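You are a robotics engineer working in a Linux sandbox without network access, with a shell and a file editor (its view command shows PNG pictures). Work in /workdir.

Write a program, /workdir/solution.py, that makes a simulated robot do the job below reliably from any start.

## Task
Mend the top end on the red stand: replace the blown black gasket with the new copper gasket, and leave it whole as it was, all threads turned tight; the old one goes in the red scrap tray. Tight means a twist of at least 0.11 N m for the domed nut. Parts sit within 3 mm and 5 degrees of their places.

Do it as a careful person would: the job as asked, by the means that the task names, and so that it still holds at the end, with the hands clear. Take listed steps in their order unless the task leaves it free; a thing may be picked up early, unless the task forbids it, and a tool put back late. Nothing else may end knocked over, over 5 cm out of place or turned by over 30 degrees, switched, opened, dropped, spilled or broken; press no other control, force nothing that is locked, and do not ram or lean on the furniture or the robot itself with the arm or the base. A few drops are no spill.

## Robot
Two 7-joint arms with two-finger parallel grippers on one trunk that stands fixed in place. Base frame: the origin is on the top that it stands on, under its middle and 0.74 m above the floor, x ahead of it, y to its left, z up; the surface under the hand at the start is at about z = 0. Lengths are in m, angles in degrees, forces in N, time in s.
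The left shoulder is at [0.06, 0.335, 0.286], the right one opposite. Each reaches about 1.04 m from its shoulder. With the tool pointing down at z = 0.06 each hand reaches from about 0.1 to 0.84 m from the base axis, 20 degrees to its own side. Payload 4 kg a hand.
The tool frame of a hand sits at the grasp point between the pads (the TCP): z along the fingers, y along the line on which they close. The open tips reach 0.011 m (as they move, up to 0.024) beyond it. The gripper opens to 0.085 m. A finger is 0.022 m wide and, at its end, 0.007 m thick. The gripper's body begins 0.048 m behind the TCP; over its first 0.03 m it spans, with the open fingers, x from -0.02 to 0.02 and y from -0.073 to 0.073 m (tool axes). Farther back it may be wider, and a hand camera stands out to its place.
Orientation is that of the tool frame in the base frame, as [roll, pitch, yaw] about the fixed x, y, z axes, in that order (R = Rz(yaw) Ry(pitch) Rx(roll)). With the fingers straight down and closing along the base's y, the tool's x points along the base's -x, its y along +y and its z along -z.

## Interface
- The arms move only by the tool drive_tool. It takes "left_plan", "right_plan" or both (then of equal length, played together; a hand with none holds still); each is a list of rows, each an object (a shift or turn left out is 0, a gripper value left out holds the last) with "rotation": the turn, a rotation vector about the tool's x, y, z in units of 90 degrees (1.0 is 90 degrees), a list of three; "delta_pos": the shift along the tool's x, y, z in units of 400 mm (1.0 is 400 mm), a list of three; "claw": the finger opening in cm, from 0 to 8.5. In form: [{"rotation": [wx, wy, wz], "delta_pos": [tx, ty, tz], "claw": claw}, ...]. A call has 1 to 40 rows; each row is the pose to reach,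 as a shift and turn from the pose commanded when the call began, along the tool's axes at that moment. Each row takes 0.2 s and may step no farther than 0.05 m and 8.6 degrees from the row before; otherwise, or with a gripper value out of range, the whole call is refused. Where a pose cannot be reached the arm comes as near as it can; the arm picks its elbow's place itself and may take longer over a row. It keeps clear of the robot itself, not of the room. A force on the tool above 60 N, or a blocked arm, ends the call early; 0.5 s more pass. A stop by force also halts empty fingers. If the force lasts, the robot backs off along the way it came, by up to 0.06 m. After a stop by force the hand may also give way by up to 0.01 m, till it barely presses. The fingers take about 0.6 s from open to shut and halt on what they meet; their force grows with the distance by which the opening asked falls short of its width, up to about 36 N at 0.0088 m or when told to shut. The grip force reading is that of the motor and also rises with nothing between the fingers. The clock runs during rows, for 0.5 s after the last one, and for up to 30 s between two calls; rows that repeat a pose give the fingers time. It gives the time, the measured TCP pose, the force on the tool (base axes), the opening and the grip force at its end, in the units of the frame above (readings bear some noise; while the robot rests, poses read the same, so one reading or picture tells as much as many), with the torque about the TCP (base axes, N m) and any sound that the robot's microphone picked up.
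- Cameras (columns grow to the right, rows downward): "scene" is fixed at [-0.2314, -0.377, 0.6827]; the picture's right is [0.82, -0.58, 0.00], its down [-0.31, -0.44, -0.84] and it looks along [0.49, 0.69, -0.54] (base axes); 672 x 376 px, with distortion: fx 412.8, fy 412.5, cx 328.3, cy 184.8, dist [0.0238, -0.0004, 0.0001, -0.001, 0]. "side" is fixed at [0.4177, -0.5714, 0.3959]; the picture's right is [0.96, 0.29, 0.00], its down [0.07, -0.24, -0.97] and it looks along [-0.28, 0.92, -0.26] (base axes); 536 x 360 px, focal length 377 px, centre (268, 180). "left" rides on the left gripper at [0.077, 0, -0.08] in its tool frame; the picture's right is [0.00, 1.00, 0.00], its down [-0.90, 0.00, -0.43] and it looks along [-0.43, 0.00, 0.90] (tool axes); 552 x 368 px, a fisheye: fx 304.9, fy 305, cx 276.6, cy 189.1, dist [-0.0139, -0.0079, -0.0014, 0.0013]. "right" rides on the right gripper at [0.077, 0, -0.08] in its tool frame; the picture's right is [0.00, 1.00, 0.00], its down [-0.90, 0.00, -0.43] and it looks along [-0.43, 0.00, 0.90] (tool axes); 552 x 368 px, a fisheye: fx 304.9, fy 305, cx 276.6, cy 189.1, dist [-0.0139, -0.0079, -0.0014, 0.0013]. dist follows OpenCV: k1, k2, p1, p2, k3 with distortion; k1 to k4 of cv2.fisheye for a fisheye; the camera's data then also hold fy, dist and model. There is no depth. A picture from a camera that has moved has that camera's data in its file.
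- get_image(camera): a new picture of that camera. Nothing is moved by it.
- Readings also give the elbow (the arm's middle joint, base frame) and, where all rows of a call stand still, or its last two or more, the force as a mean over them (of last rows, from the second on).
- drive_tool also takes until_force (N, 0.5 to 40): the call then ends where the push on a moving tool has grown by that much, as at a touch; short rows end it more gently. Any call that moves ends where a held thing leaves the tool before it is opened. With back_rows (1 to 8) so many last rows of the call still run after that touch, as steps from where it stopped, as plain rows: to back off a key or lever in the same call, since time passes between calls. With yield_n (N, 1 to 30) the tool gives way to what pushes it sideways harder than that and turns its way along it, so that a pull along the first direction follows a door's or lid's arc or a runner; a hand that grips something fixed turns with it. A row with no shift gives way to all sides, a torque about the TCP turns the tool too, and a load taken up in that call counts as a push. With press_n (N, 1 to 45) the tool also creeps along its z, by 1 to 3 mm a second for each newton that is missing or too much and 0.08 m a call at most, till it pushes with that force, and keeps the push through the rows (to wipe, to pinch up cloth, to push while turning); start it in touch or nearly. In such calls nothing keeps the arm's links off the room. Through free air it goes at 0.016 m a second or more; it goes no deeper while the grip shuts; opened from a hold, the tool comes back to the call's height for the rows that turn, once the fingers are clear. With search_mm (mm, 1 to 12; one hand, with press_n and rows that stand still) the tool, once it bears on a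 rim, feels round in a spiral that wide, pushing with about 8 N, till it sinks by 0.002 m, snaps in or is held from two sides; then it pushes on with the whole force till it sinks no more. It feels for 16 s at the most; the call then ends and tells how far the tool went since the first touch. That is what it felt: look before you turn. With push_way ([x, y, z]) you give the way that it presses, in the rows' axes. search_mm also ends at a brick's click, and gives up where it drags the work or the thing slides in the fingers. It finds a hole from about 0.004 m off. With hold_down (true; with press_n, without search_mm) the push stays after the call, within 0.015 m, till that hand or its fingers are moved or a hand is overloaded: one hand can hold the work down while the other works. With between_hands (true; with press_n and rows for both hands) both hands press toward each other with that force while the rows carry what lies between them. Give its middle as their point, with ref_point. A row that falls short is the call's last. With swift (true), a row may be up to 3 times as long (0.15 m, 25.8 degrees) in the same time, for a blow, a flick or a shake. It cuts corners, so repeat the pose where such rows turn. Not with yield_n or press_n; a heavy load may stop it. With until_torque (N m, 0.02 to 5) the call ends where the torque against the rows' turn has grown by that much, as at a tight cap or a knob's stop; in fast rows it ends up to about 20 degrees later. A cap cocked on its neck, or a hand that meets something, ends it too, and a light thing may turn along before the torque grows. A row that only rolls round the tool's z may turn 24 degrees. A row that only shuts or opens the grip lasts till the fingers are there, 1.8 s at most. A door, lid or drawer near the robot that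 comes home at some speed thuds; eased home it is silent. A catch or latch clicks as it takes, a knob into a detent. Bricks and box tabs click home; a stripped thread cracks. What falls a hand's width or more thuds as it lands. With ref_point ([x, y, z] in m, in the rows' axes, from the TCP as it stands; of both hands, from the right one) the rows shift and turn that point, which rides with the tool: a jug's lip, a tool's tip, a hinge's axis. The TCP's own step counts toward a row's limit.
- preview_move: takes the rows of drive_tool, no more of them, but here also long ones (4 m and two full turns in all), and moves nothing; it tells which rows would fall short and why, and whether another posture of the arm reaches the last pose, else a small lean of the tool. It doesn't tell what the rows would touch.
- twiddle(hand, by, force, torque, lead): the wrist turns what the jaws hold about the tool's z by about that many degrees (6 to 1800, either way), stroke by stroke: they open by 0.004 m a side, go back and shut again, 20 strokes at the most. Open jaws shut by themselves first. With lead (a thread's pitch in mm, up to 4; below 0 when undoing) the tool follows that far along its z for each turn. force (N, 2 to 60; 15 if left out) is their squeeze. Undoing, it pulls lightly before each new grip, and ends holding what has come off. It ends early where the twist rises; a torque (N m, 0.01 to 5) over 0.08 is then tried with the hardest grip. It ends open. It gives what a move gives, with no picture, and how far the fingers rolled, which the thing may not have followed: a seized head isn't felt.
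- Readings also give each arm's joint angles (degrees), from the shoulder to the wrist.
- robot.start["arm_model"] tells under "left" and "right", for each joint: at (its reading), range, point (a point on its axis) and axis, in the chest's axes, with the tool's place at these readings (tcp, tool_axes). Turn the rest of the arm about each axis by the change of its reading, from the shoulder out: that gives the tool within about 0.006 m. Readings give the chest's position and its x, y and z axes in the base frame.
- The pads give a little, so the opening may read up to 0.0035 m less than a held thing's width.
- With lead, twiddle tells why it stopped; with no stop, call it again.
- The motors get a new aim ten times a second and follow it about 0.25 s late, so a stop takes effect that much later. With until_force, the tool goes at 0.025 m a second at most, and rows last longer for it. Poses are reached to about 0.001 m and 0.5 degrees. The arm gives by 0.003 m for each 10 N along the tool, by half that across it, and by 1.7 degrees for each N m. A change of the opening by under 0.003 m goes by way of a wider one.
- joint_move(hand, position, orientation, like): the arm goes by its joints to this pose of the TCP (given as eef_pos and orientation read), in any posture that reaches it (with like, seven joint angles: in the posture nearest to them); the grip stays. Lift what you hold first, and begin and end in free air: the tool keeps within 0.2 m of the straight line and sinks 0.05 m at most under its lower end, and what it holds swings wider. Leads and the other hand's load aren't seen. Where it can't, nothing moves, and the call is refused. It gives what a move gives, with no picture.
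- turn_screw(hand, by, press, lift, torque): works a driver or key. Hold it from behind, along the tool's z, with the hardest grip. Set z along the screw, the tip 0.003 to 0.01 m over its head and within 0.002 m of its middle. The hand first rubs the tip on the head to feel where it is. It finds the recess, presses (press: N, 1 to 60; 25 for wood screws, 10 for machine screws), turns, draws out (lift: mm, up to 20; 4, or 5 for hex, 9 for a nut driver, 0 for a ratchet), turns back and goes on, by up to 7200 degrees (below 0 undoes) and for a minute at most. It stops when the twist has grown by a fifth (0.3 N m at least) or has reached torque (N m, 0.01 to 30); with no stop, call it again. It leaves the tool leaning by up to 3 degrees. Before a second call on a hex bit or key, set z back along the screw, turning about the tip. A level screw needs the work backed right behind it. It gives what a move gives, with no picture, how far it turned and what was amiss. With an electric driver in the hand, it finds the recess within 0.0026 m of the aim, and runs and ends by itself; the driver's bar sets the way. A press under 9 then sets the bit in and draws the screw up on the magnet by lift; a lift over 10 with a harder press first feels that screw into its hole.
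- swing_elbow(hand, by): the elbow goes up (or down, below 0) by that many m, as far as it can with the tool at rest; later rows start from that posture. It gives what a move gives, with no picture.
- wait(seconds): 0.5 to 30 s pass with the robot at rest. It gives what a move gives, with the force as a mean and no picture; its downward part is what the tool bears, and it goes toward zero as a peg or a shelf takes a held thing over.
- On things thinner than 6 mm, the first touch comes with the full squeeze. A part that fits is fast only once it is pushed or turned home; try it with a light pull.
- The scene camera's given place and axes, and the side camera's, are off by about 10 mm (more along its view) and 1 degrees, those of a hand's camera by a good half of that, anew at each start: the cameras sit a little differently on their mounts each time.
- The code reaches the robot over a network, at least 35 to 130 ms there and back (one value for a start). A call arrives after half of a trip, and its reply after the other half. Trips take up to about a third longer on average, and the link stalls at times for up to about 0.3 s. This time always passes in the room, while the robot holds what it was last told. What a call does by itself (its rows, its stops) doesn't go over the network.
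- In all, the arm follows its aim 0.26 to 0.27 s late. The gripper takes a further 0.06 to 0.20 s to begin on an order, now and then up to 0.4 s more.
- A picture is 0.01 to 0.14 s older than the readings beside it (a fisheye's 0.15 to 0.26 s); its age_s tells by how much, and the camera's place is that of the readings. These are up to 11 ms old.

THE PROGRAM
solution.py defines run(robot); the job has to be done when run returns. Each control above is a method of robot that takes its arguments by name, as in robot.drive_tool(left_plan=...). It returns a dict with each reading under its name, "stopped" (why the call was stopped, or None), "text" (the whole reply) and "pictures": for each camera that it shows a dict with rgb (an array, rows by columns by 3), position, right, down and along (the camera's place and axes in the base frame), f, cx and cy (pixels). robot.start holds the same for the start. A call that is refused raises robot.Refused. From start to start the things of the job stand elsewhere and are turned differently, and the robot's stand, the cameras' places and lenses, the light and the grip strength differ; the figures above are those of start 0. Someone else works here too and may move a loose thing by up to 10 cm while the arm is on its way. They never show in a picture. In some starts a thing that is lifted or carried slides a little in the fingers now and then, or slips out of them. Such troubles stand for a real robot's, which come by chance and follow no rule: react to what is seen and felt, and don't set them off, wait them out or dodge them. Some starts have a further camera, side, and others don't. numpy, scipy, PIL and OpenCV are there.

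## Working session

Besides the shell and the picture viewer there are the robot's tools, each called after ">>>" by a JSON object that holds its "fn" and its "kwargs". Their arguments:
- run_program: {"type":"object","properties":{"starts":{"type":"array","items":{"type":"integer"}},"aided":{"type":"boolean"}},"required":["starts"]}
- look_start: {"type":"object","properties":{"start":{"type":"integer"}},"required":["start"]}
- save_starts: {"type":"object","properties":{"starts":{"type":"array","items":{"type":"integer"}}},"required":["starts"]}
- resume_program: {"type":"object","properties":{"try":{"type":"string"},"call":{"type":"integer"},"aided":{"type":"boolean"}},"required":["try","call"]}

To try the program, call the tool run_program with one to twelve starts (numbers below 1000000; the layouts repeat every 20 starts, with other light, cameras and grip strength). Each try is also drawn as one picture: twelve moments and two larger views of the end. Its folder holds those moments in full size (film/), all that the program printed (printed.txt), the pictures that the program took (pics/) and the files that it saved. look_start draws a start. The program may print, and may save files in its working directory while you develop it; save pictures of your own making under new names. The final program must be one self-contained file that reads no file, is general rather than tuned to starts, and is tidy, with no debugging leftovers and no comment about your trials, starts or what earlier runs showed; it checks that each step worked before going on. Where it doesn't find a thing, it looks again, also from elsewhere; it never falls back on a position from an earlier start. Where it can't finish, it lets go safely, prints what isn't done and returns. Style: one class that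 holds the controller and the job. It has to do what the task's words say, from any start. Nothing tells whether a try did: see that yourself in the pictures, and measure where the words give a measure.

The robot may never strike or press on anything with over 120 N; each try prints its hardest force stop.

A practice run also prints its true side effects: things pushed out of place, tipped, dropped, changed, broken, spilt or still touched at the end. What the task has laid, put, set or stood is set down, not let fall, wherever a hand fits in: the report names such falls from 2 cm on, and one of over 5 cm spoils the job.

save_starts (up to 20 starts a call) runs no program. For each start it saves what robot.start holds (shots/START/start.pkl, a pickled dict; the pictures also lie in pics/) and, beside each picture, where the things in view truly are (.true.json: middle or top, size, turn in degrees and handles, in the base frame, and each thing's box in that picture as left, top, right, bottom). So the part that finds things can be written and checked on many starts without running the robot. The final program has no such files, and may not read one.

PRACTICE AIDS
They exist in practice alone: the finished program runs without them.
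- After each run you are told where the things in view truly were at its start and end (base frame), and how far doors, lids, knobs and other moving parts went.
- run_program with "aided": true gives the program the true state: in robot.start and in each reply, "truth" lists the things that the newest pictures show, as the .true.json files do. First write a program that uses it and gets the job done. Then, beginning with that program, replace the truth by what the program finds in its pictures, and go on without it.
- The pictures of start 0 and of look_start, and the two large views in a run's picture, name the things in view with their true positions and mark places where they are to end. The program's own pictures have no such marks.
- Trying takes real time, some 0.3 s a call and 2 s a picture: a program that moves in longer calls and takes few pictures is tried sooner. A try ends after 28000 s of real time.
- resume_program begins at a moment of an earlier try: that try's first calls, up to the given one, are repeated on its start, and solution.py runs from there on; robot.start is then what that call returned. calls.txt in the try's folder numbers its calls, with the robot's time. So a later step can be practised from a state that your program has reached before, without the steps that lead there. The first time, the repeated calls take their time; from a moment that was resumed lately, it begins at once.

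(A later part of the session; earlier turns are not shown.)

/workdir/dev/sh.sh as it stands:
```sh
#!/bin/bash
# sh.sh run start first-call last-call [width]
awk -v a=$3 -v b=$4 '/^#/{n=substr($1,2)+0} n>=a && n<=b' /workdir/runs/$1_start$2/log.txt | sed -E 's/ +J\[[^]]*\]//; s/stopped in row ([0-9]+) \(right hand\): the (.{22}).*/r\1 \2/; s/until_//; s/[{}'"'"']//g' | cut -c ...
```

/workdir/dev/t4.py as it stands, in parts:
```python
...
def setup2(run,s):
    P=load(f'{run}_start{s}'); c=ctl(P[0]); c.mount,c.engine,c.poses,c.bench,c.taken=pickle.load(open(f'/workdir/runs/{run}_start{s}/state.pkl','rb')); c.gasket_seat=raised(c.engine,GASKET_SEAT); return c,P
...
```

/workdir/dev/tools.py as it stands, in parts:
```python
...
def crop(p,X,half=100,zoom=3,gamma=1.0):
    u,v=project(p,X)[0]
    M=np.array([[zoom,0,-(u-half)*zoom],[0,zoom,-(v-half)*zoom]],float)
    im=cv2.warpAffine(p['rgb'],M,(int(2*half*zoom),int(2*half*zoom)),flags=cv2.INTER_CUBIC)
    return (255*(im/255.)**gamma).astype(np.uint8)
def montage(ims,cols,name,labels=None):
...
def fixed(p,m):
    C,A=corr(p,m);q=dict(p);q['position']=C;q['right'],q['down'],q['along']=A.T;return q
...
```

```bash
cd /workdir; echo 103; dev/sh.sh 018 103 104 119 | grep -v preview; echo 107; dev/sh.sh 018 107 381 418 | grep -v preview; echo 105; dev/sh.sh 018 105 388 408 | grep -v preview; echo 108; dev/sh.sh 018 108 150 166 | grep -v preview
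```

```text
103
#104 379.3 feel<comes_off n3 [309.9,134.9,217.4] h-150.1 F[0.1,0.7,0.0] M[0.0,-0.04,0.01] o13.9 g39.8 force: 5
  = comes_off(nut 3) -> True 
  = unscrew(nut 3 0.173) -> None 
  = take_from_stud(nut 3 0.173) -> True 
  = choose_spot(dict .) -> ([225.7,228.4,27.5] 60.000 0) 
#107 387.0 travel<set_down n33 [227.2,229.2,67.6] h59.6 F[0.4,-0.5,-0.1] M[-0.03,-0.04,-0.01] o0.0 g30.7  STOP r32 held thing left the to
  = set_down(nut 3 dict . 0.014 2.500) -> False 
#110 390.9 travel<look_from n15 [242.1,255.8,299.3] h59.6 F[0.0,-1.2,0.2] M[0.02,-0.02,0.05] o85.3 g0.0
   PIC 8 look_around.look_from
  = domes([227.2,229.2,0.0] 0.250) -> . 
#114 399.1 travel<find_nut n22 [395.5,143.5,80.4] h-29.8 F[-0.7,0.8,-0.2] M[0.01,0.04,0.0] o30.5 g0.0
#115 399.9 settle<travel n1 [394.5,144.6,80.4] h-30.3 F[-0.3,-0.1,-0.2] M[-0.05,0.0,0.04] o30.5 g0.1
#116 400.8 settle<travel n1 [394.2,143.8,79.7] h-29.8 F[-0.7,0.0,0.6] M[0.05,-0.07,-0.01] o30.5 g0.0
   PIC 9 park_nut.find_nut
  = domes([394.7,143.7,0.0] 0.012) -> () 
107
#381 932.4 run_down<put_on_nut n13 [261.2,233.8,203.5] h160.6 F[-0.9,0.9,-0.3] M[-0.04,-0.11,-0.05] o13.9 g42.9 torque: 0.1 STOP r4 torque grew by the amo
  = run_down(nut 2) -> 2159.698 
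#382 934.5 put_on_nut<put_on_nuts n5 [262.6,233.6,199.6] h160.6 F[0.5,2.5,0.6] M[0.01,-0.05,-0.02] o13.9 g42.6
#383 936.3 tighten<put_on_nut n2 [262.5,233.5,199.6] h156.7 F[0.5,-0.2,2.0] M[-0.02,0.08,0.02] o13.9 g42.9
#384 937.3 tighten<put_on_nut n2 [262.5,233.4,199.6] h152.9 F[-1.2,-3.3,3.2] M[-0.04,0.15,0.08] o13.9 g42.6
#385 938.4 tighten<put_on_nut n2 [262.6,233.4,199.5] h149.2 F[-1.0,-3.7,3.0] M[-0.09,0.17,0.11] o13.9 g42.9
#386 939.4 tighten<put_on_nut n2 [262.6,233.3,199.5] h145.3 F[-0.6,-3.7,2.7] M[-0.04,-0.09,0.19] o13.9 g42.9
#387 940.6 tighten<put_on_nut n2 [262.4,233.2,199.5] h141.0 F[0.7,0.4,-0.5] M[0.06,0.07,0.19] o13.9 g43.2
#388 941.6 tighten<put_on_nut n2 [262.4,233.1,199.5] h137.2 F[0.4,-0.1,0.8] M[-0.02,0.06,0.21] o13.9 g43.3
#389 942.7 tighten<put_on_nut n2 [262.1,233.0,199.4] h133.1 F[0.0,-1.2,0.9] M[0.04,0.07,0.24] o14.1 g42.2
  = tighten(nut 2) -> 0.213 
#390 944.1 grip<release n2 [262.1,233.0,199.3] h132.6 F[0.4,-0.9,0.4] M[0.02,-0.03,-0.04] o28.0 g0.2
#392 949.7 travel<fetch_nut n23 [249.7,328.6,78.7] h60.1 F[-0.1,0.4,-0.5] M[0.04,0.01,0.0] o29.9 g0.1
#393 950.5 settle<travel n1 [249.9,327.9,79.6] h60.1 F[-0.8,-0.1,-0.5] M[0.05,0.01,-0.03] o29.9 g0.1
   PIC 34 put_on_nut.fetch_nut
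  = domes([249.7,328.3,0.0] 0.012) -> ([252.7,327.3,0.0]) 
#396 952.4 travel<fetch_nut n5 [251.1,327.0,48.3] h60.1 F[-0.3,-0.9,-0.1] M[-0.02,0.03,0.02] o29.9 g0.0
#397 953.2 settle<travel n1 [249.2,328.4,47.2] h60.1 F[-0.2,-0.3,-0.3] M[0.0,0.02,0.02] o29.9 g0.1
#398 954.1 settle<travel n1 [248.4,329.3,48.4] h60.1 F[0.3,-0.1,-0.7] M[-0.02,0.01,0.02] o29.9 g0.1
#399 956.1 feel<fetch_nut n7 [248.1,329.5,28.1] h60.1 F[0.5,0.3,-0.5] M[0.02,-0.01,0.0] o29.9 g0.0 force: 6
#400 957.6 grip<fetch_nut n2 [248.7,329.5,28.3] h60.1 F[-1.1,-0.2,0.8] M[0.0,-0.05,-0.01] o13.7 g43.0
  = fetch_nut(nut 3) -> True stud=[309.7,233.4,0.0] low=-83.901 high=216.099 place=[249.7,328.3,0.0] heading=60.000 gleam=[2.5,-0.5,0.0]
#403 961.7 travel<measure_stroke n24 [286.2,272.9,240.3] h10.8 F[1.1,-0.1,-0.6] M[-0.01,0.0,0.0] o0.0 g32.7  STOP r17 held thing left the to
  = measure_stroke(nut 3) -> None stud=[309.7,233.4,0.0] low=-83.901 high=216.099 place=[249.7,328.3,0.0] heading=60.000 gleam=[2.5,-0.5,0.0]
  = start_nut(nut 3) -> False 
#408 964.9 travel<look_from n11 [315.8,278.3,300.2] h10.8 F[-0.2,-0.6,0.0] M[0.02,-0.04,0.02] o84.9 g0.0
   PIC 35 look_around.look_from
  = domes([286.2,272.9,0.0] 0.250) -> . 
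#412 971.7 travel<find_nut n17 [274.3,307.6,81.8] h60.1 F[0.4,-0.7,-0.5] M[-0.01,0.03,0.02] o29.8 g0.0
#413 972.5 settle<travel n1 [275.3,309.0,79.5] h60.1 F[-0.7,-0.1,0.0] M[-0.01,-0.01,0.01] o29.8 g0.0
   PIC 36 park_nut.find_nut
  = domes([275.7,308.4,0.0] 0.012) -> ([264.2,307.9,0.0]) 
  = find_nut(nut 3) -> None stud=[309.7,233.4,0.0] low=-83.901 high=216.099 place=[264.2,307.9,0.0] heading=60.000 gleam=None
  = park_nut(nut 3) -> None stud=[309.7,233.4,0.0] low=-83.901 high=216.099 place=[264.2,307.9,0.0] heading=60.000 gleam=None
#416 977.0 travel<fetch_nut n18 [265.5,308.1,78.7] h60.1 F[1.0,0.2,1.0] M[0.02,-0.01,0.02] o30.2 g0.1
#417 977.9 settle<travel n1 [264.1,308.0,80.0] h60.1 F[-0.5,0.2,1.5] M[0.0,0.0,-0.02] o30.2 g0.0
   PIC 37 put_on_nut.fetch_nut
  = domes([264.2,307.9,0.0] 0.012) -> ([264.2,307.4,0.0]) 
105
#389 928.2 travel<fetch_nut n3 [26.8,175.4,80.4] h150.0 F[-0.1,0.5,1.0] M[0.0,0.01,-0.03] o30.2 g0.1
#390 929.0 settle<travel n1 [27.8,175.2,79.9] h150.0 F[-0.1,0.3,-0.4] M[0.0,-0.02,0.0] o30.2 g0.0
   PIC 35 put_on_nut.fetch_nut
  = domes([27.8,175.5,0.0] 0.012) -> () 
#394 932.6 travel<look_from n14 [0.7,190.6,299.8] h150.1 F[0.2,-0.1,0.4] M[0.01,0.0,0.02] o85.3 g0.1
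   PIC 36 look_around.look_from
  = domes([27.8,175.5,0.0] 0.250) -> . 
#398 942.9 travel<find_nut n37 [140.5,30.9,80.8] h-60.1 F[-0.3,-0.1,-0.2] M[0.0,0.0,0.03] o30.2 g0.0
#399 943.7 settle<travel n1 [141.1,31.6,80.9] h-60.1 F[0.6,-0.2,0.1] M[-0.03,-0.01,-0.02] o30.2 g0.2
#400 944.5 settle<travel n1 [141.0,31.6,80.9] h-60.1 F[1.1,0.8,-0.5] M[0.01,-0.02,-0.02] o30.2 g0.0
   PIC 37 fetch_nut.find_nut
  = domes([141.3,31.5,0.0] 0.012) -> () 
#404 949.8 travel<find_nut n23 [169.5,-0.3,78.5] h-104.8 F[0.3,-0.4,0.1] M[0.02,0.05,-0.02] o30.2 g0.1
#405 950.6 settle<travel n1 [168.0,-0.5,80.1] h-104.8 F[-0.5,-0.2,0.5] M[0.0,0.0,0.0] o30.2 g0.0
   PIC 38 fetch_nut.find_nut
  = domes([167.8,-1.0,0.0] 0.012) -> ([175.8,4.5,0.0] [173.3,-11.5,0.0]) 
  = find_nut(nut 3) -> None stud=[209.9,235.0,0.0] low=-74.857 high=225.143 place=[175.8,4.5,0.0] heading=-105.000 gleam=None
  = fetch_nut(nut 3) -> False stud=[209.9,235.0,0.0] low=-74.857 high=225.143 place=[175.8,4.5,0.0] heading=-105.000 gleam=None
#408 954.9 travel<fetch_nut n18 [176.0,4.1,82.2] h-104.9 F[-0.5,-0.6,0.0] M[0.01,-0.03,0.02] o30.2 g0.0
108
#153 478.4 travel<look_from n14 [-53.2,201.7,299.7] h-165.0 F[0.5,0.0,-0.2] M[-0.01,0.01,-0.01] o85.0 g0.2
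   PIC 9 look_around.look_from
  = domes([-23.7,209.6,0.0] 0.250) -> . 
#157 486.2 travel<look_from n26 [4.7,217.7,299.9] h14.8 F[-0.1,1.4,0.8] M[-0.03,0.01,0.02] o85.0 g0.1
   PIC 10 look_around.look_from
  = domes([-23.7,209.6,0.0] 0.250) -> . 
#163 496.6 travel<find_nut n29 [-21.9,209.1,80.1] h-165.1 F[-0.4,1.1,-0.2] M[0.04,-0.02,-0.06] o29.9 g0.0
#164 497.4 settle<travel n1 [-21.1,207.7,80.3] h-165.1 F[-0.2,0.6,-0.5] M[0.01,-0.04,0.01] o29.9 g0.1
#165 498.2 settle<travel n1 [-22.3,208.8,79.2] h-165.1 F[0.0,-0.2,-0.3] M[0.01,0.01,0.03] o29.9 g0.0
   PIC 11 park_nut.find_nut
  = domes([-21.7,208.6,0.0] 0.012) -> () 
```

```bash
cd /workdir; grep "^#" runs/018_start117/log.txt | sed -E 's/F\[.*J\[/J[/' | awk -F'[ ]' '{n=substr($1,2)+0} n>=165' | awk '{k=$3} k!=p{print} {p=k}' | cut -c1-150 | head -36; grep -c "left the to" runs/018_*/log.txt; grep -h "heard\|sound" runs/018_*/log.txt | sed -E 's/F\[.*o([0-9])/o\1/; s/J\[.*//' | cut -c1-200 | head
```

```text
#167 533.5 travel<approach n6 [318.4,104.6,144.8] h89.8 J[32.7,44.2,-46.6,87.3,34.4,63.4,3.0]
#175 539.5 take<scrap_old_gasket n1 [182.4,34.8,219.8] h89.6 J[14.1,17.4,-64.5,117.0,18.3,41.8,1.9]
#176 540.2 settle<take n1 [183.3,34.1,220.0] h89.6 J[13.8,17.4,-64.5,117.0,18.2,41.8,2.2]
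#177 546.5 feel<take n28 [183.0,34.2,114.4] h89.6 J[34.4,26.5,-42.1,127.2,36.4,21.8,-14.2]
#179 548.1 grip<take n2 [183.4,34.6,114.6] h89.6 J[34.4,26.4,-42.0,127.1,36.4,21.7,-14.3]
#180 549.5 feel<take n4 [183.5,34.6,126.0] h89.6 J[31.8,25.5,-45.1,126.1,34.0,24.2,-12.1]
#185 560.1 travel<look_from n20 [335.1,-86.4,299.7] h89.5 J[-8.3,19.8,-66.3,96.5,18.5,75.8,28.2]
#192 569.5 travel<lay_in_tray n40 [172.6,-33.4,239.4] h-89.5 J[60.3,17.2,-16.8,102.2,8.6,76.0,-169.6]
#194 573.3 settle<travel n1 [171.7,-32.3,61.9] h-89.5 J[80.9,34.3,10.5,116.1,-1.7,44.2,-159.6]
#197 577.0 feel<lay_in_tray n12 [170.8,-32.4,30.1] h-90.1 J[83.0,38.9,13.2,117.0,-5.1,39.3,-157.4]
#199 578.4 grip<release n2 [170.8,-32.4,30.1] h-90.1 J[83.0,38.9,13.2,117.0,-5.1,39.3,-157.4]
#200 580.4 scrap_old_gasket n7 [170.6,-31.8,200.0] h-90.1 J[86.7,19.5,17.0,107.0,-0.2,68.5,-159.9]
#206 589.7 travel<approach n40 [289.8,-166.9,240.1] h77.9 J[20.8,-3.4,-5.8,124.1,-9.7,53.2,56.8]
#208 592.4 settle<travel n1 [292.0,-166.4,125.1] h78.0 J[20.2,11.6,-7.2,137.2,-14.5,25.5,63.5]
#211 593.7 take<put_on_new_gasket n1 [293.4,-167.8,125.4] h78.5 J[10.3,11.5,-12.5,139.5,-25.3,22.8,78.9]
#212 599.2 feel<take n23 [292.3,-167.9,37.7] h78.6 J[-14.0,41.5,-49.2,145.1,-74.6,-18.8,129.5]
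#213 600.7 grip<take n2 [292.1,-168.3,37.5] h78.5 J[-14.0,41.6,-49.2,145.2,-74.3,-18.8,129.2]
#214 602.1 feel<take n4 [292.5,-168.3,49.3] h78.5 J[-13.3,37.0,-47.1,144.7,-83.3,-14.4,137.6]
#218 609.2 travel<lower_onto_studs n29 [184.0,32.7,213.1] h90.9 J[6.7,41.0,-93.6,118.1,-127.9,-58.0,148.9]
#219 610.0 settle<travel n1 [184.5,33.7,213.1] h90.9 J[6.8,41.1,-93.5,117.9,-127.9,-58.1,149.0]
#222 612.0 lower_onto_studs<put_on_new_gasket n2 [183.6,32.4,210.7] h91.0 J[6.8,41.1,-93.3,118.4,-127.6,-57.7,148.6]
#223 612.8 settle<lower_onto_studs n1 [184.6,31.8,210.8] h90.8 J[6.2,41.5,-93.7,118.5,-127.6,-57.5,149.0]
#224 616.1 feel<lower_onto_studs n27 [184.5,32.4,166.0] h90.9 J[10.1,42.7,-85.7,123.2,-120.9,-50.1,144.0]
#226 617.3 lower_onto_studs<put_on_new_gasket n2 [184.7,32.4,167.4] h90.9 J[9.9,42.6,-86.0,123.0,-121.2,-50.4,144.3]
#227 621.2 feel<lower_onto_studs n16 [184.5,32.9,112.7] h90.9 J[16.0,45.4,-75.4,127.6,-109.5,-42.9,135.0]
#229 622.8 grip<release n2 [184.1,31.8,113.0] h90.9 J[16.0,45.3,-75.4,127.8,-109.4,-42.9,134.9]
#232 625.0 travel<approach n7 [183.0,34.2,219.0] h89.7 J[6.5,39.8,-93.5,117.3,-129.5,-57.9,149.1]
#233 625.8 settle<travel n1 [182.7,34.4,219.9] h89.3 J[7.3,39.5,-93.0,116.6,-130.0,-58.8,148.8]
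#239 631.1 travel<approach n17 [317.5,104.8,144.3] h90.0 J[23.6,58.4,-74.4,87.0,-123.2,-78.2,167.3]
#242 632.5 take<put_on_head n1 [318.6,104.1,144.4] h90.0 J[23.5,58.4,-74.5,87.0,-123.2,-78.2,167.4]
#243 637.8 feel<take n23 [318.3,104.7,59.7] h90.0 J[24.7,64.9,-68.9,91.6,-116.3,-70.1,163.2]
#244 639.2 grip<take n2 [318.2,105.0,59.6] h90.0 J[24.8,64.8,-68.8,91.6,-116.2,-70.1,163.1]
#245 640.6 feel<take n4 [318.3,104.2,70.8] h90.0 J[24.5,63.8,-69.6,91.3,-117.3,-71.0,163.6]
#249 646.1 travel<lower_onto_studs n23 [185.3,106.0,256.2] h90.0 J[31.8,45.4,-81.2,87.5,-134.8,-84.8,156.1]
#251 647.4 lower_onto_studs<put_on_head n2 [185.5,106.3,253.6] h90.0 J[31.8,45.6,-81.1,87.8,-134.7,-84.4,156.0]
#252 653.5 feel<lower_onto_studs n27 [185.3,107.5,156.9] h90.0 J[33.5,51.9,-74.7,97.1,-127.4,-73.0,150.3]
runs/018_start100/log.txt:0
runs/018_start102/log.txt:1
runs/018_start103/log.txt:1
runs/018_start105/log.txt:0
runs/018_start106/log.txt:0
runs/018_start107/log.txt:1
runs/018_start108/log.txt:0
runs/018_start109/log.txt:0
runs/018_start111/log.txt:0
runs/018_start112/log.txt:1
runs/018_start116/log.txt:0
runs/018_start117/log.txt:0
#403 959.4 travel<measure_stroke n23 [208.7,236.1,239.6] h-33.4 o0.0 g30.4  STOP stopped in row 21 (right hand): the held thing left the tool; the commanded pose is now the measured one {'heard': 'thu
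#107 387.0 travel<set_down n33 [227.2,229.2,67.6] h59.6 o0.0 g30.7  STOP stopped in row 32 (right hand): the held thing left the tool; the commanded pose is now the measured one {'heard': 'thud'} 
#403 961.7 travel<measure_stroke n24 [286.2,272.9,240.3] h10.8 o0.0 g32.7  STOP stopped in row 17 (right hand): the held thing left the tool; the commanded pose is now the measured one {'heard': 'thud
#250 621.0 travel<lower_onto_studs n24 [315.2,105.9,262.0] h90.2 o0.0 g28.6  STOP stopped in row 14 (right hand): the held thing left the tool; the commanded pose is now the measured one {'heard': 'th
```

```bash
cd /workdir; echo 112; dev/sh.sh 018 112 243 280 | grep -v "preview\|settle"; echo 102; dev/sh.sh 018 102 400 440 | grep -v "preview\|settle"; echo 107; dev/sh.sh 018 107 418 432 | grep -v "preview\|settle"
```

```text
112
#243 609.6 take<put_on_head n1 [317.6,106.1,143.7] h90.1 F[0.0,0.5,-0.3] M[-0.03,0.0,0.02] o78.4 g0.1
#244 614.8 feel<take n23 [317.8,106.1,58.2] h90.1 F[0.6,-0.7,0.2] M[0.01,0.03,0.01] o78.4 g0.1 force: 8.5
#245 616.1 grip<take n2 [318.2,105.7,58.4] h90.1 F[1.2,1.2,0.2] M[-0.01,-0.15,0.07] o65.1 g35.9
#246 617.5 feel<take n4 [317.6,105.3,70.4] h90.1 F[0.2,0.1,-9.7] M[0.02,0.01,-0.01] o65.1 g35.6 force: 25
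   PIC 31 take.see_held
  = see_held() -> True [316.7,103.4,12.3]/[-0.3,0.0,0.3] rel [-1.7,-0.8,58.1]/[179.9,0.1,89.8]
  = take(head [318.1,104.2,-0.9]/[0.0,0.0,0.3] ([318.1,106.2,58.6] 90.292 0)) -> True 
#250 621.0 travel<lower_onto_studs n24 [315.2,105.9,262.0] h90.2 F[-0.5,0.3,0.5] M[-0.01,0.01,0.04] o0.0 g28.6  STOP r14 held thing left the to
  = lower_onto_studs([184.0,105.5,97.0]/[0.0,0.0,0.1] 0.065 8) -> False 
#251 621.8 put_on_head n1 [315.9,105.3,261.8] h90.1 F[-0.2,0.1,0.0] M[0.0,0.0,0.0] o0.0 g28.8
#252 623.1 grip<release n2 [315.9,105.3,261.7] h90.1 F[-0.5,-0.2,-0.4] M[0.0,-0.02,0.01] o26.1 g0.0
#253 624.7 put_down<park_head n5 [315.4,105.7,312.4] h90.1 F[0.1,0.6,-0.4] M[0.0,-0.02,-0.01] o26.1 g0.1
  = put_down() -> None 
#256 626.4 travel<approach n5 [315.1,105.1,348.2] h90.1 F[-0.5,-1.0,0.3] M[0.03,0.01,0.0] o78.5 g0.1
   PIC 32 put_on_head.approach
  = spot(head [315.0,103.7,203.7] 0.030) -> [316.1,107.1,0.9]/[0.0,0.0,0.1] 
#260 629.4 travel<approach n9 [317.0,108.4,145.0] h90.1 F[0.3,-0.7,-0.4] M[-0.01,-0.03,0.01] o78.5 g0.1
   PIC 33 put_on_head.approach
  = spot(head [316.1,107.1,0.9] 0.030) -> [316.6,107.3,-0.3]/[0.0,0.0,0.1] 
  = approach(head) -> ([316.6,107.3,-0.3]/[0.0,0.0,0.1] ([316.5,109.3,59.2] 90.146 0)) 
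#264 631.5 take<put_on_head n1 [316.2,109.1,145.0] h90.1 F[0.4,0.0,-0.3] M[0.02,-0.01,-0.01] o78.5 g0.0
#265 636.7 feel<take n23 [317.1,109.3,59.1] h90.1 F[0.8,-0.1,-0.3] M[-0.02,0.01,-0.02] o78.5 g0.0 force: 8.5
#266 638.1 grip<take n2 [316.9,109.5,59.4] h90.1 F[1.3,-0.5,0.0] M[0.06,0.1,-0.05] o65.4 g35.8
#267 639.6 feel<take n4 [316.6,109.0,71.2] h90.1 F[-0.1,-0.4,-10.4] M[0.03,0.03,-0.02] o65.4 g35.9 force: 25
   PIC 34 take.see_held
  = see_held() -> True [315.5,102.1,13.3]/[-3.3,-0.0,0.0] rel [-6.8,-1.4,57.9]/[176.8,-0.3,90.1]
  = take(head [316.6,107.3,-0.3]/[0.0,0.0,0.1] ([316.5,109.3,59.2] 90.146 0)) -> True 
#271 645.2 travel<lower_onto_studs n24 [185.3,109.9,255.0] h90.2 F[0.0,-0.7,-10.1] M[-0.01,0.01,-0.02] o65.4 g36.5
   PIC 35 lower_onto_studs.see_held
  = see_held() -> True [184.7,104.1,197.7]/[-0.5,0.2,-0.2] rel [-6.9,-1.2,56.8]/[176.5,-0.3,90.0]
#275 649.9 lower_onto_studs<put_on_head n2 [185.4,108.0,251.0] h89.9 F[-0.4,0.1,-10.7] M[0.04,-0.02,-0.03] o65.4 g35.8
#277 656.6 feel<lower_onto_studs n27 [184.7,109.2,157.0] h89.9 F[-1.4,-0.2,-8.6] M[0.06,-0.07,0.01] o65.4 g36.3 force: 8.0 STOP r27 force on the tool chan
   PIC 36 lower_onto_studs.see_held
  = see_held() -> True [183.6,105.1,98.6]/[-1.4,0.2,-0.1] rel [-7.8,-1.2,58.0]/[175.0,-0.3,90.0]
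#279 657.9 grip<release n2 [185.0,108.7,157.4] h89.9 F[0.5,0.6,-0.3] M[-0.04,-0.01,0.01] o79.9 g0.1
  = lower_onto_studs([184.0,105.5,97.0]/[0.0,0.0,0.1] 0.065 8) -> True 
102
#400 954.5 grip<fetch_nut n2 [330.8,271.0,26.6] h-105.2 F[-0.7,-0.4,0.9] M[0.02,-0.01,0.01] o14.1 g39.9
  = fetch_nut(nut 3) -> True stud=[208.3,234.4,0.0] low=-74.718 high=225.282 place=[331.0,271.9,0.0] heading=-105.000 gleam=[1.0,-0.5,0.0]
#403 959.4 travel<measure_stroke n23 [208.7,236.1,239.6] h-33.4 F[-1.2,0.0,0.0] M[0.0,-0.05,0.0] o0.0 g30.4  STOP r21 held thing left the to
  = measure_stroke(nut 3) -> None stud=[208.3,234.4,0.0] low=-74.718 high=225.282 place=[331.0,271.9,0.0] heading=-105.000 gleam=[1.0,-0.5,0.0]
  = start_nut(nut 3) -> False 
#408 961.6 travel<measure_stroke n4 [209.0,234.2,224.5] h-33.0 F[0.3,-0.1,0.1] M[0.03,0.01,0.02] o22.8 g0.2
  = measure_stroke(nut 3) -> None stud=[208.3,234.4,0.0] low=-74.718 high=225.282 place=[208.7,236.1,0.0] heading=-33.400 gleam=[1.0,-0.5,0.0]
#413 964.6 take_from_stud<park_nut n2 [207.9,234.6,226.0] h-74.7 F[0.0,0.8,0.0] M[0.03,0.02,-0.01] o22.8 g0.0
#414 966.4 feel<take_from_stud n6 [209.0,234.6,208.8] h-74.4 F[-0.9,-0.6,0.5] M[0.0,-0.01,0.0] o22.8 g0.1 force: 8
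#415 972.9 unscrew<take_from_stud n18 [208.6,234.6,210.9] h-134.6 F[-0.3,-0.9,0.9] M[0.01,-0.01,0.03] o0.0 g31.7
  = unscrew(nut 3 0.181) -> None 
  = take_from_stud(nut 3 0.181) -> False 
#418 975.8 travel<look_from n11 [187.5,215.0,300.5] h-134.7 F[0.7,-1.0,-0.2] M[0.02,-0.01,0.01] o85.3 g0.1
   PIC 36 look_around.look_from
  = domes([208.7,236.1,0.0] 0.250) -> . 
#422 986.8 travel<find_nut n40 [277.6,247.3,80.0] h-29.8 F[-0.1,-0.4,-0.6] M[0.01,-0.03,-0.02] o30.5 g0.1
#423 987.6 travel<find_nut n1 [277.6,247.7,80.6] h-29.8 F[-0.7,0.8,0.0] M[-0.01,-0.01,-0.01] o30.5 g0.1
   PIC 37 park_nut.find_nut
  = domes([277.2,247.1,0.0] 0.012) -> () 
#429 994.9 travel<find_nut n24 [313.7,276.5,82.3] h-90.1 F[0.2,0.1,-0.3] M[0.0,0.02,0.01] o30.5 g0.1
   PIC 38 park_nut.find_nut
  = domes([312.2,277.6,0.0] 0.012) -> () 
#435 1001.2 travel<find_nut n19 [326.0,282.0,79.9] h-104.9 F[0.4,-0.4,0.0] M[0.0,0.01,0.01] o30.5 g0.1
   PIC 39 park_nut.find_nut
  = domes([327.7,281.1,0.0] 0.012) -> ([328.2,281.1,0.0]) 
  = find_nut(nut 3) -> None stud=[208.3,234.4,0.0] low=-74.718 high=225.282 place=[328.2,281.1,0.0] heading=-105.000 gleam=None
  = park_nut(nut 3) -> None stud=[208.3,234.4,0.0] low=-74.718 high=225.282 place=[328.2,281.1,0.0] heading=-105.000 gleam=None
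#440 1004.0 travel<fetch_nut n2 [328.3,281.4,80.7] h-104.9 F[0.6,-0.5,0.0] M[-0.01,0.0,-0.01] o30.5 g0.0
107
#420 979.8 travel<fetch_nut n5 [262.5,309.0,50.4] h60.1 F[0.4,-0.2,2.2] M[-0.14,0.03,-0.01] o29.9 g0.0
#423 982.6 feel<fetch_nut n7 [262.8,308.5,50.1] h60.0 F[-0.6,-0.2,0.5] M[-0.08,0.01,0.01] o30.5 g0.0 force: 6 STOP r3 force on the tool chan
#424 983.8 grip<release n2 [262.9,308.4,50.1] h60.0 F[-0.8,-0.6,-0.2] M[0.02,0.02,0.02] o44.5 g0.1
#425 985.4 put_down<fetch_nut n5 [263.9,309.1,100.3] h60.0 F[-0.3,0.7,0.5] M[0.01,-0.01,0.01] o44.5 g0.0
  = put_down() -> None 
  = fetch_nut(nut 3) -> False stud=[309.7,233.4,0.0] low=-83.901 high=216.099 place=[264.2,307.4,0.0] heading=60.000 gleam=None
#427 987.2 travel<fetch_nut n5 [263.4,308.9,79.5] h60.0 F[0.3,-0.7,-0.1] M[-0.04,-0.01,0.03] o30.4 g0.0
   PIC 38 put_on_nut.fetch_nut
  = domes([264.2,307.4,0.0] 0.012) -> ([264.2,307.4,0.0]) 
#432 990.8 travel<fetch_nut n5 [263.7,306.4,54.3] h59.9 F[-1.5,-5.2,10.0] M[-0.08,-0.01,-0.05] o30.4 g0.0
```

```bash
cd /workdir/dev; cat > t10.py <<'E'
from t4 import *
ims=[];lab=[]
def add(s,i,pt,half=45,zoom=3.4):
    c,P=setup2('018',s); ims.append(crop(fixed(P[i],c.mount),np.array(pt),half,zoom,0.8)); lab.append(f'{s}.{i}')
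    print(s,i,[(x['centre'],x.get('yaw'),x.get('tilt')) for x in P[i]['truth'] if 'domed' in x['name'] and x['centre'][2]<0.05])
for i in (8,10,12): add(103,i,(0.352,0.16,0.007))
add(107,35,(0.262,0.308,0.009)); add(107,36,(0.262,0.308,0.009)); add(107,37,(0.262,0.308,0.009))
add(105,36,(0.1,0.131,0.009)); add(108,8,(-0.024,0.209,0.009)); add(108,9,(-0.024,0.209,0.009)); add(108,11,(-0.024,0.209,0.009))
add(105,38,(0.17,0,0.005),90,1.7)
montage(ims,4,'a',lab)
E
python t10.py
```

```text
103 8 [([0.288, 0.23, 0.009], 3.0, 0), ([0.352, 0.16, 0.007], -163.0, 99), ([0.398, 0.129, 0.009], -60.0, 0)]
103 10 [([0.288, 0.23, 0.009], 3.0, 0), ([0.352, 0.16, 0.007], -163.0, 99), ([0.398, 0.129, 0.009], -60.0, 0)]
103 12 [([0.288, 0.23, 0.009], 3.0, 0), ([0.352, 0.16, 0.007], -163.0, 99), ([0.398, 0.129, 0.009], -60.0, 0)]
107 35 [([0.262, 0.308, 0.009], -17.0, 0), ([0.166, 0.096, 0.009], -75.0, 0)]
107 36 [([0.262, 0.308, 0.009], -17.0, 0), ([0.166, 0.096, 0.009], -75.0, 0)]
107 37 [([0.262, 0.308, 0.009], -17.0, 0), ([0.166, 0.096, 0.009], -75.0, 0)]
105 36 [([0.1, 0.131, 0.009], 90.0, 0), ([-0.021, 0.206, 0.009], 134.0, 0)]
108 8 [([0.023, 0.18, 0.009], 75.0, 0), ([-0.024, 0.209, 0.009], 135.0, 0), ([0.072, 0.186, 0.009], -105.0, 0)]
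108 9 [([0.023, 0.18, 0.009], 75.0, 0), ([-0.024, 0.209, 0.009], 135.0, 0), ([0.072, 0.186, 0.009], -105.0, 0)]
108 11 [([0.023, 0.18, 0.009], 75.0, 0), ([-0.024, 0.209, 0.009], 135.0, 0), ([0.072, 0.186, 0.009], -105.0, 0)]
105 38 [([0.1, 0.131, 0.009], 90.0, 0), ([-0.021, 0.206, 0.009], 134.0, 0)]
```

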